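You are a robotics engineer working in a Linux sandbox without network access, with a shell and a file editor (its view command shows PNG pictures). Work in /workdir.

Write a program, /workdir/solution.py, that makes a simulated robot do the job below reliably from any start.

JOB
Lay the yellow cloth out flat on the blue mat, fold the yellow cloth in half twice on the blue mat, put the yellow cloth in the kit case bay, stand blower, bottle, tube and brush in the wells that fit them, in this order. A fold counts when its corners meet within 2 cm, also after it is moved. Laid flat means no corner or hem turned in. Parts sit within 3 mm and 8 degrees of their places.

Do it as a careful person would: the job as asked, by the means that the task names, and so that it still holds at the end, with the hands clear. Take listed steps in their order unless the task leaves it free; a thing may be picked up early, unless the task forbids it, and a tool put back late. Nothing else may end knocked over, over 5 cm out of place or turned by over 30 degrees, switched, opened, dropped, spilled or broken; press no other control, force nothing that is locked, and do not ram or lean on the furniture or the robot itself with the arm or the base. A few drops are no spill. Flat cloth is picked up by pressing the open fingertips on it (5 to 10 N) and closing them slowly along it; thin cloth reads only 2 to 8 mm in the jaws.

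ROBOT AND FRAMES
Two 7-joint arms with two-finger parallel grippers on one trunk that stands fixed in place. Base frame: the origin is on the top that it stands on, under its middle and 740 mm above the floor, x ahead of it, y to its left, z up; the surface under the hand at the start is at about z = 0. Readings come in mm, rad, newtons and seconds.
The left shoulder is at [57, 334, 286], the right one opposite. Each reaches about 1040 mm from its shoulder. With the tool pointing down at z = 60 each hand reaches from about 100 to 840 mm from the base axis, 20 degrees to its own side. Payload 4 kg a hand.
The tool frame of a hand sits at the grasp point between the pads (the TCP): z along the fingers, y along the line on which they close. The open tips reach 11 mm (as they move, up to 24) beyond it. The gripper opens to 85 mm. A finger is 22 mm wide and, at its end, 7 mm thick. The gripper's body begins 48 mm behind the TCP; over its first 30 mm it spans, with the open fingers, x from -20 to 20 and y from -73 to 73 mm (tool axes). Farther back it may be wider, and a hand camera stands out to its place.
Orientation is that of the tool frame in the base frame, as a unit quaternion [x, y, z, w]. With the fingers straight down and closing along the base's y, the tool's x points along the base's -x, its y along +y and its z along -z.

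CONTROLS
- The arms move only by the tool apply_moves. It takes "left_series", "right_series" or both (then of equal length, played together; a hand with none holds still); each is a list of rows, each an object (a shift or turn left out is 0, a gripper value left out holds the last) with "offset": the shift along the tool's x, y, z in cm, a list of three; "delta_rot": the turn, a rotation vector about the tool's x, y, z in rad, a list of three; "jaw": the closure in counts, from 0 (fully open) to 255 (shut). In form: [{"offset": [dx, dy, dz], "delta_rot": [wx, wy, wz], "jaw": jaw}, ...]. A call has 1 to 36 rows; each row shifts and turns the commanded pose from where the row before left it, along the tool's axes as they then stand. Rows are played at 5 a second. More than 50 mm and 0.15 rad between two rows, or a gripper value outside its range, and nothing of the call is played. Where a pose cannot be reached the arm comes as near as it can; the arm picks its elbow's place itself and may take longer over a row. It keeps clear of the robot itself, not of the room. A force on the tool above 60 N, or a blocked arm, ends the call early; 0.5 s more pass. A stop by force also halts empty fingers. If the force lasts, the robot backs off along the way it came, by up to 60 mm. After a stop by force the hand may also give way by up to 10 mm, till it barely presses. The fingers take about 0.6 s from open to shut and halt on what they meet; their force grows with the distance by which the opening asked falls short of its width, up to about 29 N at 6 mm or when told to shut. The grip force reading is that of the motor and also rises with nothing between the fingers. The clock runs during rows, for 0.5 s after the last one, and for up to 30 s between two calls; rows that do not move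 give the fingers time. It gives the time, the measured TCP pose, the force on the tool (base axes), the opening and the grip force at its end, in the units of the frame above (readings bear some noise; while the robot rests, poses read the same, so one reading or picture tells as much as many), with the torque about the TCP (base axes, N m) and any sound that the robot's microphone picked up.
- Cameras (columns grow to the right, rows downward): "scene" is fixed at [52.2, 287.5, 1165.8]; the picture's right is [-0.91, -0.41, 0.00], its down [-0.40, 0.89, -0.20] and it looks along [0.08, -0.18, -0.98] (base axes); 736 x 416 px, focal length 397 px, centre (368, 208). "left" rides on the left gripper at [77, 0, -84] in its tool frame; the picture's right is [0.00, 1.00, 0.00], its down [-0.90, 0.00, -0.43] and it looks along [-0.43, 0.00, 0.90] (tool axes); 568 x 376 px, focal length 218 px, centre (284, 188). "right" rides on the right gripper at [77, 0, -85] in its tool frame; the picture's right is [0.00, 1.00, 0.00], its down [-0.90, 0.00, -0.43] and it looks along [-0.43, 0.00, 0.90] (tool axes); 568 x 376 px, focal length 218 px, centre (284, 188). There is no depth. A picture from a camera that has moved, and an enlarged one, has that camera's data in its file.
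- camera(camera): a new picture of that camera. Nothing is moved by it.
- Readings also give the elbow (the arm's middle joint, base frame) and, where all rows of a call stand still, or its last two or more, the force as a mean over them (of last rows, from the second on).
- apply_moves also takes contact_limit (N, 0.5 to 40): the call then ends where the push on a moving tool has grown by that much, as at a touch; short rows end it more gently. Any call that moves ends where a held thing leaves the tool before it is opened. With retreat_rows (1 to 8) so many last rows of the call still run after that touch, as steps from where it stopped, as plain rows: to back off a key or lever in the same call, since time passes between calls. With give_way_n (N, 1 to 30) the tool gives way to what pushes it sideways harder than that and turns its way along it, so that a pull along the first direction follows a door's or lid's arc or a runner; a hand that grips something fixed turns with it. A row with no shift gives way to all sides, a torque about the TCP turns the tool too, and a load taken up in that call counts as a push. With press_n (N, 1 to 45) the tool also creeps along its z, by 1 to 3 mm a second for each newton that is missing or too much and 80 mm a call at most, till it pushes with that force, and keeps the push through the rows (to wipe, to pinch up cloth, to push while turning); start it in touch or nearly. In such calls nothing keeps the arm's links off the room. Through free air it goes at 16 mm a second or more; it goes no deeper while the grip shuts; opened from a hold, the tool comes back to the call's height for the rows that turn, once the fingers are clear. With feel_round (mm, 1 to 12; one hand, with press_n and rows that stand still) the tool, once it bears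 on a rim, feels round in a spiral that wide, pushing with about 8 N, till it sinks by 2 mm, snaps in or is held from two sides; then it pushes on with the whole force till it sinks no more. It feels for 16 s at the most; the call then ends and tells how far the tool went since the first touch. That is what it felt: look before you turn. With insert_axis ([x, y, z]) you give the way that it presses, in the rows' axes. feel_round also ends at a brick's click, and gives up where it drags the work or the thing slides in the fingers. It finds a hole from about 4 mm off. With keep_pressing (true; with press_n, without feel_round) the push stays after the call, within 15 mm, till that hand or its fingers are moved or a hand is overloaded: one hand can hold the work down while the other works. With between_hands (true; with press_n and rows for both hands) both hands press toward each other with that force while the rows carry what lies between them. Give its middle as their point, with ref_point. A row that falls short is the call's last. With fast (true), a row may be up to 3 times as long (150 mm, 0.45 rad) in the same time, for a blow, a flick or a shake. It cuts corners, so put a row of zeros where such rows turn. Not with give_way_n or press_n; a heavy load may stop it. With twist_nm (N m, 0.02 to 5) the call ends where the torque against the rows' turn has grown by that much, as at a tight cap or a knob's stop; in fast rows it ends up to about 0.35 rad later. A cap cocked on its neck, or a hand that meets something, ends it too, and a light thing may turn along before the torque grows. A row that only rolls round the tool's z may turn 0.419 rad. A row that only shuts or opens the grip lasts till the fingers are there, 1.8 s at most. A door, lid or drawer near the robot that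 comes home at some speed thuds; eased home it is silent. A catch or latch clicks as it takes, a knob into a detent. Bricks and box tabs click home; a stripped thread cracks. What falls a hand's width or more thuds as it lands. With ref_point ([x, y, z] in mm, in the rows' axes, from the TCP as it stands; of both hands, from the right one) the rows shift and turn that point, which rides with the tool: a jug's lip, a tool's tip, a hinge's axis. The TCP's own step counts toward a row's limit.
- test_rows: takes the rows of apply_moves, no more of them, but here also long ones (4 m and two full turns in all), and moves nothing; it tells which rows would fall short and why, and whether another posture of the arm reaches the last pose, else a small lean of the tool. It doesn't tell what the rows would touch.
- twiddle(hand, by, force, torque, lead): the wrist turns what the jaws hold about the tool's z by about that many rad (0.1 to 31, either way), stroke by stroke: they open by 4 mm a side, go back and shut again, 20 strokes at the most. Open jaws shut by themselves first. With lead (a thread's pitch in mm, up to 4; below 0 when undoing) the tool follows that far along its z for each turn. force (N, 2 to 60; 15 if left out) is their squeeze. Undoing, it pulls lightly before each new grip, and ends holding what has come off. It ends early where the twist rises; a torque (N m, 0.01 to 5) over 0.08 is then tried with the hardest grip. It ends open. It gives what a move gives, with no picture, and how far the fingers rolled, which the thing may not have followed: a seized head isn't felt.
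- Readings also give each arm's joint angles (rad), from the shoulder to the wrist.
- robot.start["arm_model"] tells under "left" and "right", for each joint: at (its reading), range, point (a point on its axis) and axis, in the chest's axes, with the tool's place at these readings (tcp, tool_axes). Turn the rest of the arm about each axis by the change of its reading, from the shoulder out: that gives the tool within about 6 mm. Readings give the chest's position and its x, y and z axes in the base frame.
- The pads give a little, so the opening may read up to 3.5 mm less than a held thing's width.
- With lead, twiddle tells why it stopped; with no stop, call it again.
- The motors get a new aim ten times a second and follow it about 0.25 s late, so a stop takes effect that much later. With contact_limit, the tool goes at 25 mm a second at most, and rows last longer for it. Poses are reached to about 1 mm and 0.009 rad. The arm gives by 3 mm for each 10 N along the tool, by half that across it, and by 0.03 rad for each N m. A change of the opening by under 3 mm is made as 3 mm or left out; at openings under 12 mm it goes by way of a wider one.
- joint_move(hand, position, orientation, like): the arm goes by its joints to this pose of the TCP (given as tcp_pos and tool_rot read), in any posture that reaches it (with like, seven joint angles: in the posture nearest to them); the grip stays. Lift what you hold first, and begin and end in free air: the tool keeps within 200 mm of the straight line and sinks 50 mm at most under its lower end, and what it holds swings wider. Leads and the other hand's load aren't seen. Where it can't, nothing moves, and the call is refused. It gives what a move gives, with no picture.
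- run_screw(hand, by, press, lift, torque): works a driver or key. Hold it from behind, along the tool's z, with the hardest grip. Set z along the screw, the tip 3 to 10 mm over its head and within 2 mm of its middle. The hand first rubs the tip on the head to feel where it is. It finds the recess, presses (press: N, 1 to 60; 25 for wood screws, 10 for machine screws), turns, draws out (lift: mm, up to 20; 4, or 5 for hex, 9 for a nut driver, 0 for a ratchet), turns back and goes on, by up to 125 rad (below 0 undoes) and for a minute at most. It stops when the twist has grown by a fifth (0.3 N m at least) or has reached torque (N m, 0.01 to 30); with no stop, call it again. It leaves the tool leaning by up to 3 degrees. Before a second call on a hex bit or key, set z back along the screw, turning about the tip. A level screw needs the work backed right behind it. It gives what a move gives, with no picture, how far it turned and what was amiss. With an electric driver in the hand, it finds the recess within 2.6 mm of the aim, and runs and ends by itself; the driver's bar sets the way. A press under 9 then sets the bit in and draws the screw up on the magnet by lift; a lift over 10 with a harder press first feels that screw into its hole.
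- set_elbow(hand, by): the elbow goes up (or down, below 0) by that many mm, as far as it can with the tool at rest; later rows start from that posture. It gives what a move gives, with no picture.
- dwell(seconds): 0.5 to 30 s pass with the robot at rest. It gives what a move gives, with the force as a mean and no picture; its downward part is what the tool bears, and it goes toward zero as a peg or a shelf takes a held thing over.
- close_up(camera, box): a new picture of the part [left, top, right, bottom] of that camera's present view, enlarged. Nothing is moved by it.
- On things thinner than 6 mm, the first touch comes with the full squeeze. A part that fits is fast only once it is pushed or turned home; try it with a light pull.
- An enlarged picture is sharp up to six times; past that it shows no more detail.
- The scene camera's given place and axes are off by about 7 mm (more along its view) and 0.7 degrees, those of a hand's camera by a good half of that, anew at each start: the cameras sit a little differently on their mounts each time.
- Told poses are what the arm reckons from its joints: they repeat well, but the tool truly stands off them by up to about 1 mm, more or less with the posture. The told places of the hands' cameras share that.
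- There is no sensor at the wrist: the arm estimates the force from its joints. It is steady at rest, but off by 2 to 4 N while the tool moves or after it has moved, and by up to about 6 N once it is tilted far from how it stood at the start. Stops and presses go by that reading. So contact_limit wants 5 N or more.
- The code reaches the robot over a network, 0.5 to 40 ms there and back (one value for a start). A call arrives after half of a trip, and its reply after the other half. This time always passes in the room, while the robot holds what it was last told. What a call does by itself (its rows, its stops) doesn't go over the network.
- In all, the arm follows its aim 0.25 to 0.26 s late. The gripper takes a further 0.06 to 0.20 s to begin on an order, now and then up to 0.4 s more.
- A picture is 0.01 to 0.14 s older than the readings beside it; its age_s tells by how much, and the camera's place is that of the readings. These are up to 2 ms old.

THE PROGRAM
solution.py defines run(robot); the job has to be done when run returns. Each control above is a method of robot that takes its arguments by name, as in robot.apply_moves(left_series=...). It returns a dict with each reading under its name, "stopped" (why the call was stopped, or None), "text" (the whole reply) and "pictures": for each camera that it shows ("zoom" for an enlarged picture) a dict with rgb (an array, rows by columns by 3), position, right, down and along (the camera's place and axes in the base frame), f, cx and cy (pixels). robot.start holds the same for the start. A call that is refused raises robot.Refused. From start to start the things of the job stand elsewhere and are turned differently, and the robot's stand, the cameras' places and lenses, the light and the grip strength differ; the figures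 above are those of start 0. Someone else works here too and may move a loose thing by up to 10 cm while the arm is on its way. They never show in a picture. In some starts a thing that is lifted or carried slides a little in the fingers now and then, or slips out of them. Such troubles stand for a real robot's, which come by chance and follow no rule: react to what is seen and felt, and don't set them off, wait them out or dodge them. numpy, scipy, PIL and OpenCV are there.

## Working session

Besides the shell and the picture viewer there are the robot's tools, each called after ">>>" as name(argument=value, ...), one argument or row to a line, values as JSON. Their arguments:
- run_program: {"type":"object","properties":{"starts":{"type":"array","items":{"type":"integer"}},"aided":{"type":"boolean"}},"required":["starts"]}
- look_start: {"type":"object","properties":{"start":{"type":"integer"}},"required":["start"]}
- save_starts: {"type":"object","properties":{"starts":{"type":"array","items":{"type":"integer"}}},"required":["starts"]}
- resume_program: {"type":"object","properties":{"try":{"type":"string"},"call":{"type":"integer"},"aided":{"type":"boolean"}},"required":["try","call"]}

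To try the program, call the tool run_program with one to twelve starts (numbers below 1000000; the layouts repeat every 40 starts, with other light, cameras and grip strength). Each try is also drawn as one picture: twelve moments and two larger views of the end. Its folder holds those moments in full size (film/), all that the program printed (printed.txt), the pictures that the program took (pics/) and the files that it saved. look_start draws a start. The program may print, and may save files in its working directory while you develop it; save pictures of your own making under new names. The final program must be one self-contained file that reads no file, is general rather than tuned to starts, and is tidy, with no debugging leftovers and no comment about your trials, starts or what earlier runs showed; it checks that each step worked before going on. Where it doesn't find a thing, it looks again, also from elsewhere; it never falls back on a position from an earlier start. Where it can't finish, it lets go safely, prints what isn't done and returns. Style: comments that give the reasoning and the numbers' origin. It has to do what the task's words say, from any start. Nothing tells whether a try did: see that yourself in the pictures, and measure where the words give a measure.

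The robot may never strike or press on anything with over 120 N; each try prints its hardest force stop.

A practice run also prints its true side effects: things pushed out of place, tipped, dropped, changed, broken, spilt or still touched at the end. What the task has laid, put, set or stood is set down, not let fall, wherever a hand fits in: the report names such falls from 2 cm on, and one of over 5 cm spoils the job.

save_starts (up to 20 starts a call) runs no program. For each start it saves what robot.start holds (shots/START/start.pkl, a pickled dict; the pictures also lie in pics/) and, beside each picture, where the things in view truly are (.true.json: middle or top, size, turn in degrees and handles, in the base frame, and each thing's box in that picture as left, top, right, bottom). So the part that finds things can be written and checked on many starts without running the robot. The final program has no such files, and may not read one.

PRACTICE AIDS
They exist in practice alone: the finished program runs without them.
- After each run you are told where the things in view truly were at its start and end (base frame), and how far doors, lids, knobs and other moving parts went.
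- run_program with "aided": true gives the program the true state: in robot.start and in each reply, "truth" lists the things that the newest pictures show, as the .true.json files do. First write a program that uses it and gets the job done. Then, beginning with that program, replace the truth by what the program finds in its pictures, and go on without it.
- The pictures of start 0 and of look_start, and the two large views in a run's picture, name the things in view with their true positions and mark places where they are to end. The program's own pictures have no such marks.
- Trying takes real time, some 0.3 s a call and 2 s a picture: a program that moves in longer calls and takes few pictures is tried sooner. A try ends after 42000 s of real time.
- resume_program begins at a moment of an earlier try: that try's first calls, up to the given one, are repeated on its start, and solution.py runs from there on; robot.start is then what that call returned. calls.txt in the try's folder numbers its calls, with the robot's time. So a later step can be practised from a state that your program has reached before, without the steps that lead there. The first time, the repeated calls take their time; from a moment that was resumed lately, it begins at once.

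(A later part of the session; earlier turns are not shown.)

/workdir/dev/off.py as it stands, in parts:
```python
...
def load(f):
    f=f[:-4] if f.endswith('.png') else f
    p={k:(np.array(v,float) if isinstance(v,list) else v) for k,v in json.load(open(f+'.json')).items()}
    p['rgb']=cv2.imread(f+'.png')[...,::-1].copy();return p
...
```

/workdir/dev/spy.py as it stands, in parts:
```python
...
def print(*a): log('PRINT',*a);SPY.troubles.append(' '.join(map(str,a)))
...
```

```bash
cd /workdir; cat dev/cloth.py
```

```text
# ---------------------------------------------------------------- handling the cloth

PRESS = 0.8       # the arm gives 3 mm for 10 N: this and the cloth's 1.7 mm press with about 8 N
INSET = 16.0      # of a pinch from the corner: half a finger and a margin
SLACK = 3.0       # left between two grips, since taut cloth would be pulled out of one
LOOP = 7.0        # of the lower half goes into the crease's loop when it is trailed down
DOUBLE = 2.55     # a ridge of one layer reads 1.6 to 2.4 in the jaws, one of two layers 2.6 to 3.8
LAYER, TIP_THICK = 0.67, 7.0
EMPTY = 0.25      # shut jaws read 0.0, and 0.7 more for each layer between them
NEAR = 125.0      # the least x for hanging cloth, which then clears the mast's foot
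HANG = np.array([350.0, 40.0, 470.0])  # the cloth's diagonal (424) then hangs clear of the case
HANG_YAWS = 135.0 + np.arange(-150, 151, 30)
WATCH = tilted([350, -220, 215], -90, 75)
ASIDE = tilted([430, -330, 250], -90, 45)
LEANS = sorted(itertools.product((0, 5, -5, 10, -10, 15, -15, 20, -20, 28, 35), repeat=2), key=np.linalg.norm)
HEAP, FLAT, STRIP, PACKET, STOWED = range(5)


@dataclass(frozen=True)
class Pinch:
    """A way to take hold of flat cloth. On an edge it closes across the edge, with the outer
    fingertip that far on the cloth (bite) and the inner one at rest."""
    opening: float
    bite: float = None
    layers: int = 1

    @property
    def depth(self):
        return self.bite + self.opening


HEM = Pinch(28.0, bite=3.0)  # narrower ones often push up no ridge
MIDDLE = Pinch(36.0)
# Friction takes only the layer that is touched. So on folded cloth the outer finger starts
# on the mat and scoops: it pushes all the hems before it, which buckles them up together.
SCOOP_TWO = Pinch(42.0, bite=-6.0, layers=2)
SCOOP_FOUR = Pinch(50.0, bite=-6.0, layers=4)


def holding(point, yaw, lean):
    """The pose that has the shut fingertips' middle at this point."""
    pose = Pose(point, yaw, lean)
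    return pose.moved(-tip_reach(0) * pose.axes[:, 2])


def tips_at(point, yaw, tilt):
    """The pose with the shut fingertips' middle above this point, and their lowest edge at its height."""
    return holding(point + HALF_FINGER * abs(np.sin(np.radians(tilt))) * UP, yaw, tilt * heading(yaw))


def tips_of(pose):
    return pose.pos + tip_reach(0) * pose.axes[:, 2]


def eased(hand, pose):
    """The pose, leant about its fingertips as little as it takes to be in reach."""
    away = unit((pose.wrist - SHOULDER[hand])[:2])
    options = (holding(tips_of(pose), pose.yaw, pose.lean + way * more * away) for more in range(0, 41, 4) for way in (1, -1))
    return next((option for option in options if in_reach(hand, option)), pose)


def scooping(pose, inward, opening, rise):
    """The upright pose, opened outward and rolled about its inner pad's lower edge till the outer fingertip's
    back edge is that much lower. That back edge comes to the height at which the shut fingertips were."""
    roll = np.arcsin(min(rise / (opening + TIP_THICK), 0.1))
    edge = tips_of(pose) + (opening + TIP_THICK) * np.sin(roll) * UP
    rolled = Pose(edge + opening / 2 * at_height(-np.cos(roll) * inward, -np.sin(roll)), pose.yaw, pose.lean - np.degrees(roll) * inward)
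    return rolled.moved(-tip_reach(opening) * rolled.axes[:, 2])


def shifted(poses, xy=(0, 0), z=0.0):
    return {hand: pose.moved(at_height(xy, z)) for hand, pose in poses.items()}


def span_of(poses):
    return tips_of(poses["left"]) - tips_of(poses["right"])


def spaced(poses, by):
    """Both hands' poses, this much further apart."""
    return {hand: pose.moved(SIDE[hand] * by / 2 * unit(span_of(poses))) for hand, pose in poses.items()}


@dataclass(frozen=True, eq=False)
class Mark:
    """Where a hand is to hold the cloth: this deep inside a point of the rim."""
    rim: np.ndarray
    inward: np.ndarray
    depth: float

    @property
    def point(self):
        return at_height(self.rim + self.depth * self.inward, 0)


def edge_marks(edge, pinch):
    return [Mark(rim, edge.inward, pinch.depth)
            for rim in (edge.start + INSET * edge.along, edge.end - INSET * edge.along)]


@dataclass(frozen=True)
class Way:
    """Both hands' poses from a pinch to its release, and the mark that each one takes."""
    cost: float
    poses: list
    marks: dict


def cheapest(ways):
    return min(filter(None, ways), key=lambda way: way.cost, default=None)


class Cloth:
    """Lays the cloth out, folds it and puts it into the bay. It looks before each step and
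    goes on from the state that it sees, so a step that failed is made good."""

    def __init__(self, site):
        self.site, self.arms = site, site.arms
        self.stage, self.spreads = HEAP, 0
        self.random = np.random.default_rng(1)

    @property
    def middle(self):
        """Where the flat cloth is to lie: 18 inside the mat's far edge and 45 from the case."""
        return np.array([self.site.far - 18, self.site.case.outline()[:, 1].min() - 45]) - CLOTH / 2

    def in_bay(self, xy, margin=0.0):
        return bool(np.all(np.abs(self.site.case.local(xy) - BAY_MIDDLE) < BAY_HALF - margin))

    def floor(self, xy):
        return CASE_FLOOR if self.in_bay(xy) else 0.0

    def look(self):
        """Finds the cloth and checks on the case from afar, then takes the outline from four sides."""
        site = self.site
        site.travel({**site.lookout(self.middle[1], (380, 380)), "left": site.over_case()})
        whole = [site.eyes.look(hand) for hand in HANDS]
        site.follow_case(whole[0])
        rough = Outline(whole, (10, site.right), (site.far + 40, site.case.centre[1] + 140))
        low, high = rough.line.min(axis=0) - 30, rough.line.max(axis=0) + 30
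        box, views = box_round((low + high) / 2, (high - low) / 2, 0, 20), []
        for reaches in ((380, 480), (480, 380)):
            site.travel(site.lookout(np.clip(rough.middle[1], -150, 220), reaches))
            views += [site.eyes.look(hand, box) for hand in HANDS]
        outline = Outline(views, low, high, self.floor(rough.middle) + 1)
        if DEBUG: dump(outline, self)
        return outline

    def stage_of(self, outline):
        """What the outline shows. A heap can look like a fold, so it counts one step on at the most."""
        lengths = np.array(sorted(outline.side_pairs, key=sum))
        stray = max(outline.stray(edge) for edge in outline.sides)
        inside = outline.line[:, 0].max() < self.site.far + 4

        def sized(short, long):
            return all(low < length < high for pair, (low, high) in zip(lengths, (short, long)) for length in pair)

        # A fold whose corners miss by some mm leaves the cloth wider than its half by half of that.
        whole, half = (CLOTH - 16, CLOTH + 14), (CLOTH / 2 - 14, CLOTH / 2 + 11)
        packet = sized(half, half) and stray < 14
        stages = {STOWED: packet and self.in_bay(outline.line, -2), PACKET: packet and not self.in_bay(outline.middle),
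                  STRIP: sized(half, whole) and stray < 11,
                  FLAT: sized(whole, whole) and stray < 10.5 and outline.least_reach > CLOTH - 23
                  and outline.area > 0.965 * CLOTH ** 2}
        log('sides', R0(lengths), round(stray, 1), round(outline.least_reach), round(outline.area / CLOTH ** 2, 3), inside)
        return max((stage for stage, seen in stages.items() if seen and inside and stage <= self.stage + 1), default=HEAP)

    # ------------------------------------------------------------ pinching

    def has_room(self, hand, pose, opening, margin=8.0):
        return in_reach(hand, pose) and self.site.clearance(hand_balls(pose, opening)) > margin

    @staticmethod
    def pressed(poses, opening, slide):
        """Where the hands press on the mat with open fingers if, on shutting, they are to slide to these poses."""
        return shifted(poses, -np.asarray(slide), tip_reach(opening) - tip_reach(0) - PRESS)

    def pinch(self, poses, opening, slide=(0, 0)):
        """Presses the fingertips on the cloth, shuts them and lifts them just off it. Returns the jaws' openings."""
        start = self.pressed(poses, opening, slide)
        self.arms.go(Step(shifted(start, z=13), speed=120), Step(start, speed=30), Step(rows=1),
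                     Step(shifted(poses, z=-PRESS), dict.fromkeys(poses, 0), rows=7), Step(rows=2),
                     Step(shifted(poses, z=6), speed=30), Step(rows=1))
        log('pinch', [self.arms.width(h) for h in poses])
        return {hand: self.arms.width(hand) for hand in poses}

    @staticmethod
    def scoop_steps(poses, marks, pinch):
        """The steps that scoop up an edge, with one hand after the other: a fingertip that leant would let
        the lowest layer slip under it, so each stands upright while the other one leans away."""
        waiting = {hand: scooping(pose, marks[hand].inward, pinch.opening, 0).raised(70) for hand, pose in poses.items()}
        openings, steps = np.linspace(pinch.opening, 0, 12), []
        # The inner finger first pins the layers, so that they buckle between the fingers.
        # Then it is eased off them, so that the outer one can't lift off the mat.
        rises = LAYER * pinch.layers + np.interp(openings, (0, pinch.opening - 12, pinch.opening), (1.5, 0.8, -0.1))
        for hand, idle in OTHER.items():
            aside = eased(idle, holding(tips_of(waiting[idle]), poses[idle].yaw, poses[idle].lean - poses[hand].lean))
            upright = holding(at_height(tips_of(poses[hand]), -PRESS), poses[hand].yaw, (0, 0))
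            way = [scooping(upright, marks[hand].inward, opening, rise) for opening, rise in zip(openings, rises)]
            waiting[hand] = poses[hand].raised(6)
            steps += [Step({idle: aside}), Step({hand: way[0].raised(13)}, speed=120), Step({hand: way[0]}, speed=30), Step(rows=2),
                      *(Step({hand: pose}, {hand: opening}) for pose, opening in zip(way[1:], openings[1:])),
                      Step(rows=2), Step({hand: upright.raised(7)}, speed=30)]
        return steps + [Step(waiting), Step(rows=1)]

    def can_scoop(self, way, pinch):
        """For the moment that it takes, the arm may swing its elbow aside to roll the hand 45 degrees further."""
        return all(in_reach(hand, pose, WRIST_ROLL + 45) and self.site.clearance(hand_balls(pose, pinch.opening)) > 5
                   for step in self.scoop_steps(way.poses[0], way.marks, pinch) for hand, pose in (step.poses or {}).items())

    def scoop(self, poses, marks, pinch):
        """Returns the jaws' openings."""
        self.arms.go(*self.scoop_steps(poses, marks, pinch))
        log('scoop', [self.arms.width(h) for h in poses])
        if DEBUG: SPY.peek(); log('scooped', SPY.cloth(), SPY.spreadof())
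        return {hand: self.arms.width(hand) for hand in poses}

    def unscoop(self, poses, outward, pinch):
        """Opens the outer fingers just above the layers, and the ridge springs flat behind them."""
        low, slide = shifted(poses, z=LAYER * pinch.layers + 2), pinch.opening / 2 * outward
        self.arms.go(Step(low, speed=30), Step(shifted(low, slide, tip_reach(pinch.opening) - tip_reach(0)), dict.fromkeys(HANDS, pinch.opening), rows=6),
                     Step(rows=2), Step(shifted(poses, slide, 70), speed=100))

    def unpinch(self, poses, opening, slide=(0, 0)):
        """Undoes a pinch: the fingertips press on the cloth and draw its ridge flat as they open."""
        end = self.pressed(poses, opening + 3, slide)
        self.arms.go(Step(shifted(poses, z=-PRESS), speed=30), Step(end, dict.fromkeys(poses, opening + 3), rows=7),
                     Step(rows=1), Step(shifted(end, z=9), speed=30), Step(shifted(end, z=70)))

    def pair_way(self, marks, stations, pinch):
        """The best way for both hands through these pairs of points, closing across the line between them.
        They lean along it as little as it takes to have reach and room. None if no way does."""
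        ways = []
        for first, *cameras in itertools.product((0, 1), (0, 180), (0, 180)):
            ends = {"left": first, "right": 1 - first}
            turns = np.unwrap([bearing(pair[first] - pair[1 - first]) for pair in stations], period=360)
            if np.abs(wrap(turns - 90)).max() > 112:  # the arms would cross
                continue
            yaws, apart = {}, {}
            for hand, camera in zip(HANDS, cameras):
                halfway = Pose(stations[len(turns) // 2][ends[hand]], turns.mean() + camera)
                yaws[hand] = turns - turns.mean() + unwound(hand, halfway).yaw
                apart[hand] = SIDE[hand] * (-1 if camera else 1)

            def poses_at(index, leans):
                return {hand: tips_at(stations[index][ends[hand]], yaws[hand][index], apart[hand] * lean)
                        for hand, lean in zip(HANDS, leans)}

            def fits(poses):
                return (all(self.has_room(hand, pose, pinch.opening + 4) for hand, pose in poses.items())
                        and hands_gap(poses, pinch.opening + 4) > 4 and arms_gap(poses) > 10)

            slide = self.slide_of(pinch, marks[0])
            take = next((leans for leans in LEANS if fits(poses_at(0, leans)) and fits(shifted(poses_at(0, leans), -slide))), None)
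            lay = take and next((leans for leans in LEANS if fits(poses_at(-1, leans))), None)
            for start, end in ((take, take), (take, lay)) if lay else ():
                poses = [{hand: eased(hand, pose) for hand, pose in poses_at(index, leans).items()}
                         for index, leans in enumerate(np.linspace(start, end, len(stations)))]
                if all(fits(pair) for pair in poses):
                    turning = sum(abs(yaws[hand][0] - self.arms.aim[hand].yaw) for hand in HANDS) / 40
                    ways.append(Way(np.abs([start, end]).sum() + np.ptp(turns) / 6 + turning, poses,
                                    {hand: marks[index] for hand, index in ends.items()}))
                    break
        return cheapest(way for way in ways if pinch.layers == 1 or self.can_scoop(way, pinch))

    @staticmethod
    def slide_of(pinch, mark):
        """How far the hands slide while they shut. On an edge the inner fingers stay put, so the cloth isn't dragged."""
        return np.zeros(2) if pinch.bite is None else pinch.opening / 2 * mark.inward

    def trailing_way(self, marks, pinch, lead, hang, end, outward, run):
        """The way to lift the cloth by these marks till it hangs free, and to trail it down for the length
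        of run till the hands are at either side of end. What faced the bearing lead then faces outward."""
        points, back, swing = np.array([mark.point for mark in marks]), -heading(outward), wrap(outward - lead)
        start, end = points.mean(axis=0), at_height(end, self.floor(end))

        def station(middle, share):
            return middle + turned(points - start, share * swing)

        # The hands rise over the cloth's middle, so that it isn't dragged.
< truncated lines 281-355 >
...        self.unpinch(poses, HEM.opening, self.slide_of(HEM, way.marks["left"]))
        return False

    def corner_pinch(self, corner):
        """The left hand's pose and opening for pinching up a corner of the outline; None if it has no room."""
        edge = max(corner.before, corner.after, key=lambda edge: edge.length)
        if edge.length > 35 and corner.angle > 60:
            closing, opening = edge.inward, 30.0
            inset = min(INSET + self.random.uniform(0, 40), edge.length - 15)
            point = corner.tip + inset * (edge.along if edge is corner.after else -edge.along) + (HEM.bite + opening / 2) * closing
        else:
            closing, opening = left_of(corner.inward), 40.0
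            point = corner.tip + (corner.gap + 20) * corner.inward
        options = [unwound("left", tips_at(at_height(point, self.floor(point)), bearing(closing) + side, tilt))
                   for tilt in (0, 12, -12, 24, 36) for side in (90, -90)]
        options = [pose for pose in options if point[0] < self.site.far - 15
                   and self.has_room("left", pose, opening + 4) and in_reach("left", pose.raised(150))]
        pose = min(options, key=lambda pose: np.linalg.norm(pose.lean) + 0.05 * abs(pose.yaw - 100), default=None)
        return pose and (pose, opening)

    def take_corner(self, outline):
        """Lifts the cloth by the bend of its outline that looks most like one of its corners. Chance
        has a share in the choice, lest the same heap come about again and again."""
        def looks(corner):
            return (min(corner.before.length, corner.after.length, 50) - abs(corner.angle - 78) - 3 * corner.gap
                    + self.random.uniform(0, 20))

        pinches = filter(None, map(self.corner_pinch, sorted(outline.corners, key=looks, reverse=True)))
        for pose, opening in itertools.islice(pinches, 3):
            log('corner', R0(pose.pos), opening, R0(pose.lean), R0(np.sort(np.linalg.norm(SPY.corners()[:, :2] - pose.pos[:2], axis=1))) if SPY.truth else '')
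            self.site.unwind(20)
            self.site.travel({"left": pose.raised(70), "right": ASIDE}, opening)
            if self.pinch({"left": pose}, opening)["left"] > EMPTY:
                self.arms.go(Step({"left": pose.raised(150)}, speed=120))
                return
            self.unpinch({"left": pose}, opening)
        raise Trouble("no corner of the cloth could be pinched up")

    def scan(self):
        """Hangs the cloth from the left hand and turns it before the right one's camera."""
        yaws = HANG_YAWS if self.arms.aim["left"].yaw < HANG_YAWS.mean() else HANG_YAWS[::-1]
        self.arms.go(Step({"left": tips_at(HANG, yaws[0], 0), "right": WATCH}, {"right": JAW_MAX}, speed=150), Step(rows=8))
        if self.arms.winding("right") > 15:
            self.arms.unwind("right")
        views = {}
        for yaw in yaws:
            self.arms.go(Step({"left": tips_at(HANG, yaw, 0)}, rows=5), Step(rows=3))
            views[yaw] = self.site.eyes.look("right", box_round(HANG, 100, HANG[2] - 430, HANG[2] - 130))
        if DEBUG: dump_scan(HANG, views)
        return Drape(HANG, views)

    def snatch(self, tip):
        """Turns this tip of the hanging cloth toward the right hand, which takes it. Returns the spot, or None."""
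        yaw = HANG_YAWS.mean() + np.clip(wrap(-62 - tip.facing - HANG_YAWS.mean()), -150, 150)
        facing = np.clip(wrap(tip.facing + yaw), -70, -45)
        spot = HANG + turned(tip.point - 16 * unit(tip.point), yaw) - at_height(18 * heading(facing), 0)
        pose = tilted(spot, facing, 70)
        ready, there = (pose.moved(-back * pose.axes[:, 2]) for back in (100, tip_reach(0)))
        if not (in_reach("right", ready) and self.has_room("right", there, 56)):
            log('no reach', R0(spot), round(facing))
            return None
        turn_rows = int(abs(yaw - self.arms.aim["left"].yaw) / 6) + 1
        self.arms.go(Step({"left": tips_at(HANG, yaw, 0), "right": ready}, {"right": 56}, rows=turn_rows), Step(rows=10))
        self.arms.go(Step({"right": there}, speed=80), Step(jaws={"right": 0}, rows=4), Step(rows=1))
        log('snatch', round(tip.distance), round(tip.seen, 1), round(np.linalg.norm(tip.point[:2])), R0(spot), round(facing), self.arms.width("right"))
        if self.arms.width("right") > EMPTY:
            return spot
        self.arms.go(Step(jaws={"right": 56}, rows=2), Step({"right": ready}))
        return None

    def lay_from_air(self, spot):
        """Swings the line between the two grips level, and trails the cloth onto the mat toward the
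        robot. The grips stay crumpled, but the hem that hung lowest comes to lie free and straight."""
        span = np.linalg.norm(spot - HANG) - 4
        far, y = self.site.far, self.middle[1] - 10
        yaws = {"left": 90 if self.arms.aim["left"].yaw < 180 else 255, "right": -90}
        way = [{hand: eased(hand, holding([far + dx, y + SIDE[hand] * span / 2, z], yaws[hand], (0, 0))) for hand in HANDS}
               for dx, z in ((30, 335), (-35, 270), (-165, 140), (-285, 25), (-315, 10))]
        now, first, swing = dict(self.arms.aim), unit(HANG - spot), []
        for share in np.linspace(0, 1, 7)[1:]:
            line = span * unit((1 - share) * first + share * np.array([0, 1, 0]))
            upper = HANG + [share, share, share ** 2] * ([far + 30, y + span / 2, 335] - HANG)
            poses = {hand: now[hand].toward(way[0][hand], share) for hand in HANDS}
            swing.append({hand: holding(point, pose.yaw, pose.lean)
                          for (hand, pose), point in zip(poses.items(), (upper, upper - line))})
        self.arms.go(*(Step(poses, speed=150) for poses in swing), Step(rows=5))
        log('level', round(span), [self.arms.width(h) for h in HANDS])
        if DEBUG: SPY.peek()
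        self.arms.go(*(Step(poses, speed=140) for poses in way[1:]),
                     Step(shifted(way[-1], z=6), dict.fromkeys(HANDS, 36), rows=3), Step(rows=2),
                     Step(shifted(way[-1], z=90), speed=150))

    def flatten(self, outline):
        """Held at both ends of a hem, the cloth falls open. A heap shows no hem, so it is first hung
        from one corner, which brings the next ones out along its lower rim."""
        if self.spreads < (8 if outline.area > 0.8 * CLOTH ** 2 else 3):
            done = self.spread(outline)
            self.spreads += 1
            if done or outline.area > 0.9 * CLOTH ** 2 and self.spreads < 4:
                return
        self.spreads = 0
        self.take_corner(outline)
        tips = sorted((tip for tip in self.scan().tips if 200 < tip.distance < 345), key=lambda tip: -tip.promise)
        log('tips', R0([(t.distance, t.promise) for t in tips[:4]]))
        for tip in tips[:3]:
            spot = self.snatch(tip)
            if spot is not None:
                self.lay_from_air(spot)
                return
        raise Trouble("no second corner of the hanging cloth could be taken")

    # ------------------------------------------------------------ folding and stowing

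    def crease_way(self, outline, across, outward):
        """The way to lift the cloth by the middles of the side that faces across and of the opposite one, and
        to trail it toward outward. It ends midway between the shoulders, where both hands reach all of it."""
        sides, end = [outline.side(across), outline.side(across + 180)], np.array([self.middle[0], 0]) + (CLOTH / 4 - 10) * heading(outward)
        leads = bearing(sides[0].middle - sides[1].middle) + np.array([90, -90])
        return cheapest(self.trailing_way([Mark(side.middle - LOOP / 2 * heading(lead), side.inward, INSET) for side in sides],
                                          MIDDLE, lead, CLOTH / 2 + 8, end, outward, 240)
                        for lead in leads if abs(wrap(outward - lead)) < 125)

    def fold_once(self, outline):
        """Lifted along its middle, the cloth hangs with its halves face to face, and is trailed down so.
        The corners are never touched, so they stay flat. The crease is laid along x, which puts the
        hands side by side for the next fold; it is trailed toward the case, which is then not in the way."""
        ways = [self.crease_way(outline, across, 90) for across in (0, 90)]
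        for way in sorted(filter(None, ways), key=lambda way: way.cost):
            log('fold 1', round(bearing(span_of(way.poses[0]))))
            poses, widths = self.take(outline, way, MIDDLE) or (None, None)
            if poses and min(widths.values()) > EMPTY:
                self.let_fall_over(self.trail(way, poses), 90, 2)
                return
            if poses:
                self.unpinch(poses, MIDDLE.opening)
                raise Trouble("the cloth wasn't pinched up for its first fold")
        self.start_over(outline)

    def start_over(self, outline):
        self.stage = HEAP
        self.flatten(outline)

    def flip_way(self, outline, toward):
        """The way to turn one end of the strip over onto the one that faces toward. The arch is lower than
        a half circle, so the lower half isn't lifted. The hand that has the cloth's corners aims for theirs."""
        marks, goals = (edge_marks(outline.side(facing), SCOOP_TWO) for facing in (toward + 180, toward))
        points, ends = np.array([mark.point for mark in marks]), np.array([mark.point for mark in goals[::-1]])
        hem = np.argmin(points[:, 1])
        ends[1 - hem] = ends[hem] + (np.linalg.norm(points[0] - points[1]) - 1) * unit(ends[1 - hem] - ends[hem])
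        ends -= at_height(5 * goals[0].inward, 0)  # the hems keep a bend from the scoop, which leaves them short
        stations = [points + (1 - np.cos(angle)) / 2 * (ends - points) + 85 * np.sin(angle) * UP
                    for angle in np.radians([0, 20, 45, 70, 90, 110, 135, 155, 172, 180])]
        return self.pair_way(marks, stations, SCOOP_TWO)

    def brush_out(self, poses, ahead):
        """Lets go of an end that was turned over. The scooped ridge falls forward with its hems bent back,
        so the rear fingers then brush it out, 3 above the packet: touching, they would drag its upper half."""
        opening = 56.0
        above, rear = tip_reach(opening) - tip_reach(0) + 6.5, opening / 2 - 3
        self.arms.go(Step(shifted(poses, rear * ahead, above + 5), dict.fromkeys(HANDS, opening), rows=6), Step(rows=3))
        if DEBUG: both(self.site, 'open')
        if IRON:
            at = rear + SCOOP_TWO.depth + 2
            self.arms.go(*(Step(shifted(poses, far * ahead, above), speed=35) for far in (rear, at)), Step(shifted(poses, at * ahead, above - 6.5), speed=15),
                         Step(rows=5), Step(shifted(poses, at * ahead, above), speed=30), Step(shifted(poses, at * ahead, 70)))
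        else:
            self.arms.go(*(Step(shifted(poses, far * ahead, above), speed=35) for far in (rear, rear + SCOOP_TWO.depth + 13)),
                         Step(shifted(poses, (rear + SCOOP_TWO.depth + 17) * ahead, 70)))
        if DEBUG: both(self.site, 'swept')

    def fold_again(self, outline):
        """Two layers can't be pinched up by their middle, so the strip's near end is scooped up and turned over."""
        way = self.flip_way(outline, 0)
        log('fold 2', bool(way))
        poses, widths = way and self.take(outline, way, SCOOP_TWO) or (None, None)
        if poses is None:
            self.start_over(outline)
        elif min(widths.values()) > EMPTY:
            path = [{hand: pose.moved(poses[hand].pos - way.poses[0][hand].pos) for hand, pose in pair.items()} for pair in way.poses]
            self.arms.go(*(Step(pair, speed=90) for pair in path[1:-1]), Step(shifted(path[-1], z=10), speed=40), Step(rows=2))
            self.brush_out(path[-1], -outline.side(0).inward)
        else:
            self.unscoop(poses, -way.marks["left"].inward, SCOOP_TWO)
            raise Trouble("the strip wasn't scooped up for the second fold")

    def stow(self, outline):
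        """Carries the packet by its free ends, which keeps its corners together, and trails it into the bay."""
        turn = 180 if STOW == 'crease' else 0
        pinch = Pinch(38.0, bite=-6.0, layers=4) if turn else SCOOP_FOUR
        case, edge = self.site.case, outline.side(turn)
        way = self.trailing_way(edge_marks(edge, pinch), pinch, bearing(-edge.inward), CLOTH / 2 - pinch.depth + 12,
                                case.place(BAY_MIDDLE + (CLOTH / 4 - pinch.depth) * heading(turn)), case.turn + turn, 135)
        if way is None and turn:
            globals()['STOW'] = 'press'
            return self.stow(outline)
        log('stow', STOW, bool(way))
        poses, widths = way and self.take(outline, way, pinch) or (None, None)
        if poses is None:
            self.start_over(outline)
        elif min(widths.values()) > EMPTY:
            poses = self.trail(way, poses)
            if STOW == 'press':
                self.unpinch(shifted(poses, z=2), pinch.opening, -(pinch.opening / 2 + 1.5) * heading(case.turn))
            else:
                self.unscoop(poses, heading(case.turn + turn), pinch)
            if DEBUG: both(self.site, 'stowed')
        else:
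            self.unscoop(poses, -edge.inward, pinch)
            raise Trouble("the folded cloth wasn't scooped up")

    def recover(self):
        """After a step that failed: lowers what is still held onto the mat, and frees the hands."""
        arms = self.arms
        holders = [hand for hand in HANDS if arms.jaw[hand] < 5 and arms.width(hand) > EMPTY]
        if holders:
            hand, idle = holders[0], OTHER[holders[0]]
            arms.move(Step(jaws={idle: 40}, rows=3), Step({idle: arms.aim[idle].raised(50)}, speed=100))
            arms.move(Step({idle: tilted([430, 400 * SIDE[idle], 330], 90 * SIDE[idle], 30)}))
            # It is first lifted clear of the table's edge, over which it would pull itself down.
            yaw, (x, y) = SIDE[hand] * np.clip(SIDE[hand] * arms.aim[hand].yaw, 45, 240), self.middle
            for point in ((x + 40, y, HANG[2]), (x + 110, y, 400), (x - 110, y, 25)):
                arms.move(Step({hand: eased(hand, holding(point, yaw, (0, 0)))}, speed=130))
        self.site.withdraw()

    def finish(self):
        steps = {HEAP: self.flatten, FLAT: self.fold_once, STRIP: self.fold_again, PACKET: self.stow}
        for _ in range(ROUNDS):
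            try:
                outline = self.look()
                self.stage = self.stage_of(outline)
                log('STAGE', self.stage, SPY.cloth(), SPY.spreadof())
                if DEBUG: SPY.stages.append(self.stage); SPY.check_stop(self)
                if self.stage == STOWED:
                    return
                steps[self.stage](outline)
            except Trouble as trouble:
                print("Trying again:", trouble)
                self.recover()
        raise Trouble("the cloth didn't come to lie as it should")
```

```bash
cd /workdir; sed -n 281,356p dev/cloth.py; cat dev/spy.py dev/lib3.py dev/full.py
```

```text
        up = at_height(start[:2] + 0.45 * hang * np.mean([mark.inward for mark in marks], axis=0), hang + CASE_TOP)
        up[0] = max(up[0], NEAR)
        top = end + at_height(run * back, hang + CASE_TOP - end[2])
        stations = [points, station(start + [0.1, 0.1, 0.3] * (up - start), 0)]
        stations += [station(up + share * (top - up), share) for share in np.linspace(0, 1, int(abs(swing) / 25) + 3)]
        stations += [station(end + at_height(far * back, z), 1)
                     for far, z in ((run, hang), (run - 0.3 * hang, 0.76 * hang), (30, 25), (8, 8), (0, 0))]
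        return self.pair_way(marks, stations, pinch)

    def take(self, outline, way, pinch):
        """Pinches the cloth at the way's marks, after a last look from just above. Returns the
        hands' poses there and their openings, or None if they can't go that way after all."""
        slide, poses = self.slide_of(pinch, way.marks["left"]), {}
        scooped = [step.poses for step in self.scoop_steps(way.poses[0], way.marks, pinch) if step.poses] if pinch.layers > 1 else []
        for limit in (30, 10):
            self.site.unwind(limit)
            self.site.travel(shifted(way.poses[0], -slide, 70), pinch.opening)
            if self.arms.can_follow(scooped[::2] + way.poses):
                break
        else:
            return None
        log('way', round(way.cost), [(round(p.yaw), round(p.lean @ heading(p.yaw))) for q in (way.poses[0], way.poses[-1]) for p in q.values()])
        for hand, mark in way.marks.items():
            shift = outline.shift_in(self.site.eyes.look(hand, box_round(mark.rim, 55, 0, 5)), mark.rim + 8 * mark.inward)
            if shift is None:
                raise Trouble("the cloth is no longer where it was")
            shift, pose = shift + outline.rim(mark.rim, mark.inward) * mark.inward, way.poses[0][hand]
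            poses[hand] = pose.moved(at_height(shift, 0))
            if not self.has_room(hand, poses[hand].moved(at_height(-slide, 0)), pinch.opening + 4, 5):
                return None
        return poses, self.scoop(poses, way.marks, pinch) if pinch.layers > 1 else self.pinch(poses, pinch.opening, slide)

    def trail(self, way, taken):
        """Carries the cloth along the way, from the poses in which it was taken. Returns the last poses."""
        more = np.linalg.norm(span_of(taken)) - np.linalg.norm(span_of(way.poses[0])) - SLACK
        path = [spaced(poses, more) for poses in way.poses[1:]]
        self.arms.go(*(Step(poses, speed=150) for poses in path[:-4]), Step(rows=4))
        if DEBUG: SPY.peek(); log('hanging', [self.arms.width(h) for h in HANDS], SPY.spreadof())
        self.arms.go(*(Step(poses, speed=speed) for poses, speed in zip(path[-4:-1], (110, 140, 70))))
        return path[-1]

    def let_fall_over(self, poses, outward, layers):
        """Lets go of a crease. It stands up between the fingers, so the rear ones then push it over."""
        ahead, z = heading(outward), 0.8 * layers
        self.arms.go(Step(shifted(poses, z=z), speed=40), Step(shifted(poses, 9 * ahead, z), dict.fromkeys(HANDS, 18), rows=3),
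                     Step(rows=1), Step(shifted(poses, 28 * ahead, z + 7), speed=40), Step(shifted(poses, 30 * ahead, 80)))

    # ------------------------------------------------------------ laying it flat

    def spread(self, outline):
        """Trails the cloth out by the neatest hem, or by a long part of one. Returns whether it did.
        A corner that tucked under tends to do so again, so chance has a growing share in the choice."""
        edges = outline.hems + [(edge, 60 + (CLOTH - edge.length) / 3) for edge in outline.hem_parts
                                if 120 < edge.length < CLOTH - 25]
        plans, depth = [], HEM.bite + HEM.opening
        for number, (edge, flaws) in enumerate(sorted(edges, key=lambda pair: pair[1])[:5]):
            marks, lead = edge_marks(edge, HEM), bearing(-edge.inward)
            for outward in (0, 180):
                if abs(wrap(outward - lead)) < 125 and max(mark.rim[0] for mark in marks) < self.site.far + 3:
                    end = self.middle + (CLOTH / 2 - depth + outward / 30) * heading(outward)
                    run = min(end[0] - NEAR, 370) if outward == 0 else 325
                    way = self.trailing_way(marks, HEM, lead, np.hypot(CLOTH, CLOTH - edge.length) - depth + 5, end, outward, run)
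                    if way:
                        plans.append((flaws + way.cost / 4 + self.random.uniform(0, 8 * self.spreads), number, way, outward))
        tried = []
        for _, number, way, outward in sorted(plans, key=lambda plan: plan[0]):
            if number not in tried and len(tried) < 3:
                tried.append(number)
                log('spread', round(np.linalg.norm(span_of(way.poses[0])) + 2 * INSET), 'faces', round(bearing(-way.marks['left'].inward)), 'to', outward)
                poses, widths = self.take(outline, way, HEM) or (None, None)
                if poses and all(EMPTY < width < DOUBLE + 0.2 for width in widths.values()):
                    self.unpinch(self.trail(way, poses), HEM.opening, -(HEM.opening / 2 + 1.5) * heading(outward))
                    return True
                if poses:
                    self.unpinch(poses, HEM.opening, self.slide_of(HEM, way.marks["left"]))
        return False
import time,pickle,os,traceback,builtins
NAMES={'blower':'air blower','bottle':'lens fluid bottle','tube':'swab tube','brush':'lens brush'}
ROUNDS=12;STOP=None;DEBUG=True
class Done(Exception): pass
class Spy:
    """dev wrapper: logs notable replies and keeps the truth"""
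    def __init__(s,robot):
        global SPY;SPY=s
        s._r=robot;s.Refused=robot.Refused;s.start=dict(robot.start);s.truth={};s.clock=0;s.n=0;s.stages=[];s.troubles=[];s.k=0;s.pics=0
        s.resumed=s.start.get('clock',1)>0
        if s.resumed:
            s.start.update(s.dwell(seconds=.5))
            s.start['pictures']={c:s.camera(camera=c)['pictures'][c] for c in('scene','left','right')}
        s.note(s.start)
    def note(s,r):
        for t in r.get('truth') or []: s.truth[t['name']]=t
        s.clock=r.get('clock',s.clock)
    def __getattr__(s,k):
        f=getattr(s._r,k)
        def g(**kw):
            s.n+=1
            r=f(**kw);s.note(r)
            if k in('apply_moves','dwell','joint_move','set_elbow'):
                extra=[l[:170] for l in r['text'].split('\n') if not l.startswith(('left_','right_','chest','clock','left joints','right joints')) and 'changed by as much' not in l and 'so far' not in l]
                if extra: log('   !',extra)
            if k=='test_rows' and ('every row is in reach' not in r['text'] or 'fall short' in r['text']): log('   test:',r['text'][:260].replace('\n',' '))
            return r
        return g
    def peek(s):
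        if s.truth: s.camera(camera='scene')
    def cloth(s):
        t=s.truth.get('yellow cloth')
        return '' if t is None else f"{np.array(t['own_corners']).astype(int).tolist()} top {t['top_z']:.0f} open {t['lies_open']}".replace(', ',',')
    def spreadof(s):
        if 'yellow cloth' not in s.truth: return ''
        D=cdist(s.corners(),s.corners());pair=min(max(D[0,1],D[2,3]),max(D[0,3],D[1,2]))
        return f'MISS1 {pair:.0f}'*int(pair<80)+f' MISS2 {D.max():.0f}'*int(D.max()<140)
    def corners(s): return np.array(s.truth['yellow cloth']['own_corners'])
    def check_stop(s,c):
        if STOP and STOP(c): raise Done()
def log(*a):
    with open('log.txt','a') as f: builtins.print(f'#{SPY.n} {SPY.clock:.0f}s',*a,file=f)
def print(*a): log('PRINT',*a);SPY.troubles.append(' '.join(map(str,a)))
def R0(x,d=0): return str(np.round(np.array(x,float),d).tolist() if d else np.round(np.array(x,float)).astype(int).tolist()).replace(' ','')
def miss(t):
    u=SPY.truth.get(NAMES[t.name])
    return '' if u is None else 'err'+R0(t.point(t.height/2)-u['centre'],1)+(f"tilt{u['tilt']}" if u['tilt'] else '')
def true_hold(hold,pose): return miss(hold.thing(pose))
def true_well(name,well):
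    u=SPY.truth.get('kit case')
    return '' if u is None else R0(well-Case(np.array(u['centre'][:2]),u['yaw']-90).well(name),1)
def dump_hold(views,hold,pose):
    ims=[]
    for v in views:
        im=v.picture['rgb'].copy()
        for p in v.project(hold.thing(pose).rims.reshape(-1,3)): cv2.circle(im,tuple(int(x) for x in np.clip(p,-9999,9999)),0,(255,255,0),1)
        ims.append(cv2.resize(im,(426,282)))
    cv2.imwrite(f'hold{SPY.n:03d}.jpg',np.hstack(ims)[...,::-1])
def dump(o,c,scale=1.2):
    half=max(np.ptp(o.line,axis=0).max()/2+25,130);scale=240/half;mid=(o.line.min(0)+o.line.max(0))/2
    pts=grid(mid-half,mid+half,1/scale)[::-1,::-1];v=o.views[0];name=f'o{SPY.k:02d}';SPY.k+=1
    im=np.ascontiguousarray(np.dstack([v.sample(v.picture['rgb'][...,k],at_height(pts,o.z)) for k in range(3)]).astype(np.uint8))
    px=lambda p:tuple(int(round(v)) for v in((pts[0,0]-p[:2])*scale)[::-1])
    for p in o.line[::4]: cv2.circle(im,px(p),0,(255,255,255),1)
    for e,f in o.hems: cv2.line(im,px(e.start-5*e.inward),px(e.end-5*e.inward),(0,255,0),1)
    if 'yellow cloth' in SPY.truth:
        for q in SPY.corners(): cv2.circle(im,px(q),3,(255,0,255),1)
    cv2.putText(im,f'{o.area/9e4:.2f} #{SPY.n}',(3,44),0,.6,(255,255,255),1)
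    cv2.imwrite(name+'.png',im[...,::-1]);log('look',name)
    pickle.dump([(v.camera,dict(v.picture),SITE.eyes.mounts[v.camera]) for v in o.views]+[SPY.truth.get('yellow cloth')],open(name+'.pkl','wb'))
def key_of(r): return '/workdir/dev/state/%.3f.pkl'%r.start['pictures']['scene']['position'].sum()
def keep(s):
    pickle.dump((s.eyes.mounts,(s.case.centre,s.case.turn),s.far,s.right),open(key_of(s.robot),'wb'))
def site_for(r):
    global SITE
    SITE=s=Site(r)
    if r.resumed: s.eyes.mounts,c,s.far,s.right=pickle.load(open(key_of(r),'rb'));s.case=Case(*c)
    else: s.survey();keep(s)
    return s
NS=[0]
def dump_scan(grip,views):
    pickle.dump((grip,[(y,v.camera,dict(v.picture),SITE.eyes.mounts[v.camera]) for y,v in views.items()],SPY.truth.get('yellow cloth')),open(f'scan{NS[0]}.pkl','wb'));NS[0]+=1
def guarded(f):
    def run(robot):
        r=Spy(robot)
        try: f(r);end='ok'
        except Done: end='stop'
        except Exception as e: log(traceback.format_exc());end=repr(e)[:150]
        builtins.print(end,f'{r.clock:.0f}s stages',''.join(map(str,r.stages)),'troubles',len(r.troubles))
    return run
def variant():
    import fcntl
    with open('/workdir/dev/state/queue','r+') as f:
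        fcntl.flock(f,fcntl.LOCK_EX);L=f.read().strip().split('\n');f.seek(0);f.truncate();f.write('\n'.join(L[1:])+'\n')
    v=eval('dict('+L[0]+')');log('VARIANT',v,time.strftime('%X'));return v
SHOTS=[]
def shot(s,hand,box=None,w=500):
    v=s.eyes.look(hand,box) if box is not None else s.eyes.look(hand)
    im=v.picture['rgb'];im=cv2.resize(im,(w,w*376//568),interpolation=cv2.INTER_AREA)
    SHOTS.append(im);rows=[SHOTS[i:i+2]+[im*0]*(2-len(SHOTS[i:i+2])) for i in range(0,len(SHOTS),2)]
    cv2.imwrite('side.png',np.vstack([np.hstack(r) for r in rows])[...,::-1]);return v
def arc_pinch(c,poses,opening,slide=(0,0),to=0,step=5,depth=None):
    depth=PRESS if depth is None else depth
    P=lambda w:{h:p.moved(at_height(-np.asarray(slide)*w/opening,-(depth[h] if isinstance(depth,dict) else depth))+(tip_reach(0)-tip_reach(w))*p.axes[:,2]) for h,p in poses.items()}
    a=c.arms;a.go(Step(shifted(P(opening),z=13),speed=120),Step(P(opening),speed=30),Step(rows=2))
    log('F',[R0(a.force(h)) for h in poses],[R0(a.readings[h+'_wrist_torque'],2) for h in poses],'z',R0([(a.pose(h).pos+tip_reach(opening)*a.pose(h).axes[:,2]-tips_of(poses[h]))[2] for h in poses],2),'lean',[R0(a.pose(h).lean-poses[h].lean,2) for h in poses])
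    a.go(*(Step(P(w),dict.fromkeys(poses,w)) for w in np.linspace(opening,to,int((opening-to)/step)+1)[1:]),Step(rows=2),Step(shifted(P(to),z=7),speed=30),Step(rows=2))
    log('pinch',[a.width(h) for h in poses]);return {h:a.width(h) for h in poses}
def cached_look(c,key):
    f=f'/workdir/dev/state/outline_{key}.pkl'
    if os.path.exists(f):
        o=Outline.__new__(Outline);o.__dict__.update(pickle.load(open(f,'rb')));return o
    o=c.look();pickle.dump({k:getattr(o,k) for k in('mask','low','z','area','line','middle')},open(f,'wb'));return o
def both(s,tag,hands=HANDS):
    for h in hands: shot(s,h,w=400)
    SPY.peek();log(tag,SPY.cloth(),SPY.spreadof(),R0(tips_of(s.arms.pose('left'))),[s.arms.width(h) for h in HANDS])
IRON=0;STOW='open'
@guarded
def run(r):
    globals().update(variant())
    s=site_for(r);c=Cloth(s);p=Parts(s)
    p.clear_mat(c.look())
    try: c.finish()
    except Trouble as t: print('CLOTH FAILED',t)
    p.locate()
    for n in WELLS: p.stand(n)
```

View /workdir/start0/pics/000_scene.png

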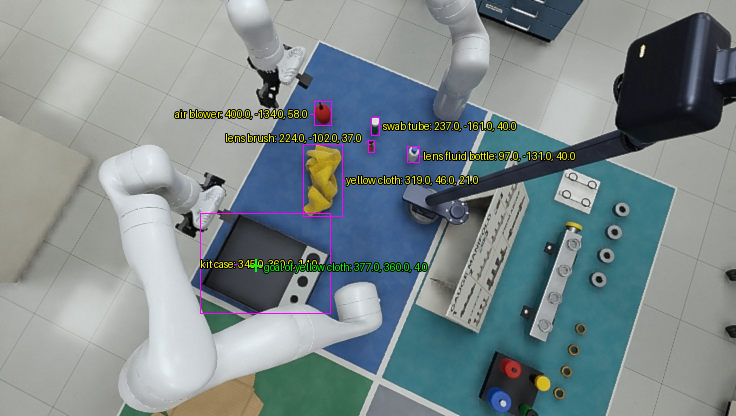

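```bash
cd /workdir; ls runs | tr '\n' ' ' | cut -c1-1800; echo; for r in runs/03[0-9]_* runs/04[0-6]_*; do grep -h VARIANT $r/log.txt 2>/dev/null | cut -c1-130 | sed "s|^|$(basename $r) |"; done; nproc; free -g | head -2
```

```text
003_start4 004_start20 005_start11 005_start19 005_start9 006_start14 006_start18 006_start19 006_start20 006_start6 006_start9 007_start6 008_start18 008_start21 008_start5 008_start9 009_start0 009_start11 009_start12 009_start15 009_start16 009_start17 009_start18 009_start2 009_start21 009_start5 009_start7 009_start8 010_start6 011_start14 011_start18 011_start19 011_start20 011_start22 011_start4 011_start6 011_start9 012_start14 012_start19 012_start9 013_start14 013_start18 013_start19 013_start20 013_start22 013_start4 013_start6 013_start9 014_start14 014_start19 014_start20 014_start22 014_start6 014_start9 015_start14 015_start18 015_start19 015_start20 015_start22 015_start4 015_start6 015_start9 016_start0 016_start14 016_start20 016_start6 016_start7 016_start9 017_start0 018_start0 018_start11 018_start14 018_start18 018_start19 018_start20 018_start22 018_start4 018_start5 018_start6 018_start7 018_start9 019_start11 020_start11 021_start11 022_start11 023_start11 024_start0 024_start14 024_start15 024_start18 024_start2 024_start24 024_start4 024_start8 025_start11 026_start11 027_start11 028_start11 029_start11 030_start11 031_start11 032_start11 033_start11 034_start11 035_start11 036_start11 037_start11 038_start11 039_start11 040_start11 041_start11 042_start11 043_start11 044_start11 045_start11 046_start11 047_start0 047_start1 047_start10 047_start12 047_start2 047_start3 047_start4 047_start5 047_start6 047_start7 047_start8 047_start9 

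030_start11 #4 413s VARIANT {'w': 55} 02:48:49
031_start11 #4 413s VARIANT {'w': 34} 03:03:58
032_start11 #4 413s VARIANT {'w': 38, 'bite': -7, 'roll': 4} 03:10:06
033_start11 #4 413s VARIANT {'w': 60, 'inset': 13, 'depth': 1.5, 'lays': [(3, 15), (3, 60)]} 03:18:57
034_start11 #4 413s VARIANT {'w': 60, 'inset': 13, 'depth': {'left': -1.7, 'right': 0}, 'lays': [(0, 30, 25), (0, 30, 42)]} 03:30:38
035_start11 #4 413s VARIANT {'w': 38} 03:41:14
036_start11 #4 413s VARIANT {'w': 42} 03:56:41
037_start11 #4 413s VARIANT {'w': 42} 04:03:40
038_start11 #4 413s VARIANT {'w': 42, 'stow': 1} 04:12:53
039_start11 #4 413s VARIANT {'w': 42, 'stow': 1} 04:18:55
042_start11 #4 413s VARIANT {'w': 42, 'only': 1} 04:28:04
043_start11 #4 413s VARIANT {'w': 42} 04:33:56
044_start11 #4 368s VARIANT {'rounds': 4} 05:24:27
046_start11 #4 413s VARIANT {'sweeps': [(0, 8), (-40, 8), (-80, 8), (-115, 8), (0, 5.5), (-40, 5.5)]} 05:51:40
2
               total        used        free      shared  buff/cache   available
Mem:               3           0           3           0           0           3
```

```bash
cd /workdir; cut -c1-220 runs/035_start11/log.txt; ls runs/035_start11; cat dev/e21.py; python3 - <<'E'
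import pickle,glob
d=pickle.load(open(sorted(glob.glob('runs/047_start0/o*.pkl'))[-1],'rb'))
print(d[-1])
E
```

```text
#4 413s VARIANT {'w': 38} 03:41:14
#7 420s way 30 [(270, -5), (-270, -5), (270, -5), (-270, -5)]
#8 420s shift [0,0] 0.99
#9 420s shift [0,3] 0.99
#12 432s scoop [3.5, 3.5]
#13 432s pinched [[478,-3,6],[205,-15,3],[203,-11,1],[478,-7,12]] top 27 open 0.45 MISS1 7 [477,-22,7] [3.5, 3.5]
#15 437s hang [[498,21,295],[493,42,23],[467,44,23],[498,18,301]] top 316 open 0.05 MISS1 26 [497,3,296] [3.5, 3.5]
#19 441s half [[302,21,120],[502,16,1],[447,26,7],[302,18,126]] top 142 open 0.29 MISS1 56 [301,3,122] [3.5, 3.5]
#21 441s lower [495,-111] [505,14] 8.5
#23 444s landed [[466,31,8],[522,9,5],[451,27,1],[466,28,14]] top 37 open 0.23 MISS1 60 MISS2 73 [465,13,10] [3.5, 3.5]
#27 447s end [[487,30,3],[535,15,5],[458,21,1],[488,28,1]] top 37 open 0.24 MISS1 50 MISS2 77 [489,10,71] [45.4, 46.4]
#39 459s look o00
#39 459s sides [[150,142],[159,155]] 12.0 126 0.238 False
#39 459s STAGE 0
#42 466s way 30 [(270, -5), (-270, -5), (270, -5), (-270, -5)]
#43 466s shift [0,-1] 0.97
#44 466s shift [-1,2] 0.98
#47 478s scoop [1.6, 2.6]
#48 478s scooped [[478,31,2],[492,13,19],[450,20,1],[490,29,2]] top 37 open 0.21 MISS1 41 MISS2 46 [492,3,7] [1.6, 2.6]
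#50 484s hanging [1.6, 2.6] 
#55 490s stowed [[377,134,1],[428,331,10],[397,237,5],[311,144,12]] top 63 open 0.32  [436,312,75] [50.6, 49.6]
calls.txt
film
film.png
log.txt
o00.pkl
o00.png
pics
printed.txt
side.png
solution.py
def rel(s,tag):
    SPY.peek();t=tips_of(s.arms.pose('left'));C=SPY.corners()-t
    log(tag,R0(C),SPY.spreadof(),[s.arms.width(h) for h in HANDS],R0([s.arms.force(h)[1] for h in HANDS],1))
@guarded
def run(r):
    V=variant();s=site_for(r);c=Cloth(s);a=s.arms;o=cached_look(c,'strip11')
    pinch=Pinch(V['w']);c.pinch=lambda p,w,sl=(0,0):arc_pinch(c,p,w,sl,depth=V.get('depth'))
    across=bearing(max(o.sides,key=lambda e:e.length).inward);sides=[o.side(across),o.side(across+180)]
    lead=min(bearing(sides[0].middle-sides[1].middle)+np.array([90,-90]),key=lambda x:abs(wrap(x)))
    marks=[Mark(e.middle,e.inward,V.get('inset',17)) for e in sides]
    way=c.trailing_way(marks,pinch,lead,CLOTH/2+20-V['w']/2,c.middle+100*heading(0),0,230,0)
    P,widths=c.take(o,way,pinch);rel(s,'pinched')
    at=lambda dx,z,more,lean=0:spaced({h:holding(tips_of(p)+[dx,0,z],p.yaw,p.lean+[lean,0]) for h,p in P.items()},more)
    L=CLOTH/2-V['w']/2
    a.go(Step(at(0,L+45,0),speed=100),Step(rows=5));rel(s,'hang0');shot(s,'left',box_round(tips_of(a.aim['left']),50,20,170),w=400)
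    for k,(m,drag,lean) in enumerate(V['lays']):
        x=-100
        a.go(Step(at(x,L+45,m),speed=100),Step(at(x,L+15,m),speed=100),Step(rows=3))
        a.go(Step(at(x+20+drag/2,L-20,m,lean/4),speed=80),Step(at(x+L-20+drag,22,m,lean),speed=100),Step(at(x+L+drag,9,m,lean),speed=60),Step(rows=2));rel(s,f'laid {m} {drag} {lean}');shot(s,'left',w=400)
        if k<len(V['lays'])-1: a.go(Step(at(x+L/2,L+45,m),speed=120))
    E=dict(a.aim);back=lambda d,w:{h:p.moved(-d*p.axes[:,2]+w/2*np.array([-np.cos(np.radians(lean)),0,np.sin(np.radians(lean))])) for h,p in E.items()}
    a.go(Step(back(0,8),dict.fromkeys(HANDS,16),rows=2),Step(rows=2),Step(back(40,8),speed=50),Step(back(80,8)),Step(rows=2));both(s,'free',['left'])
{'name': 'yellow cloth', 'centre': [362.0, 39.0, 2.0], 'corners': [[517.0, -116.0, 8.0], [512.0, 190.0, 9.0], [211.0, 196.0, 1.0], [217.0, -108.0, 1.0]], 'top_z': 15.0, 'own_corners': [[517.0, -116.0, 8.0], [217.0, -108.0, 1.0], [211.0, 196.0, 1.0], [512.0, 190.0, 9.0]], 'lies_open': 0.96}
```

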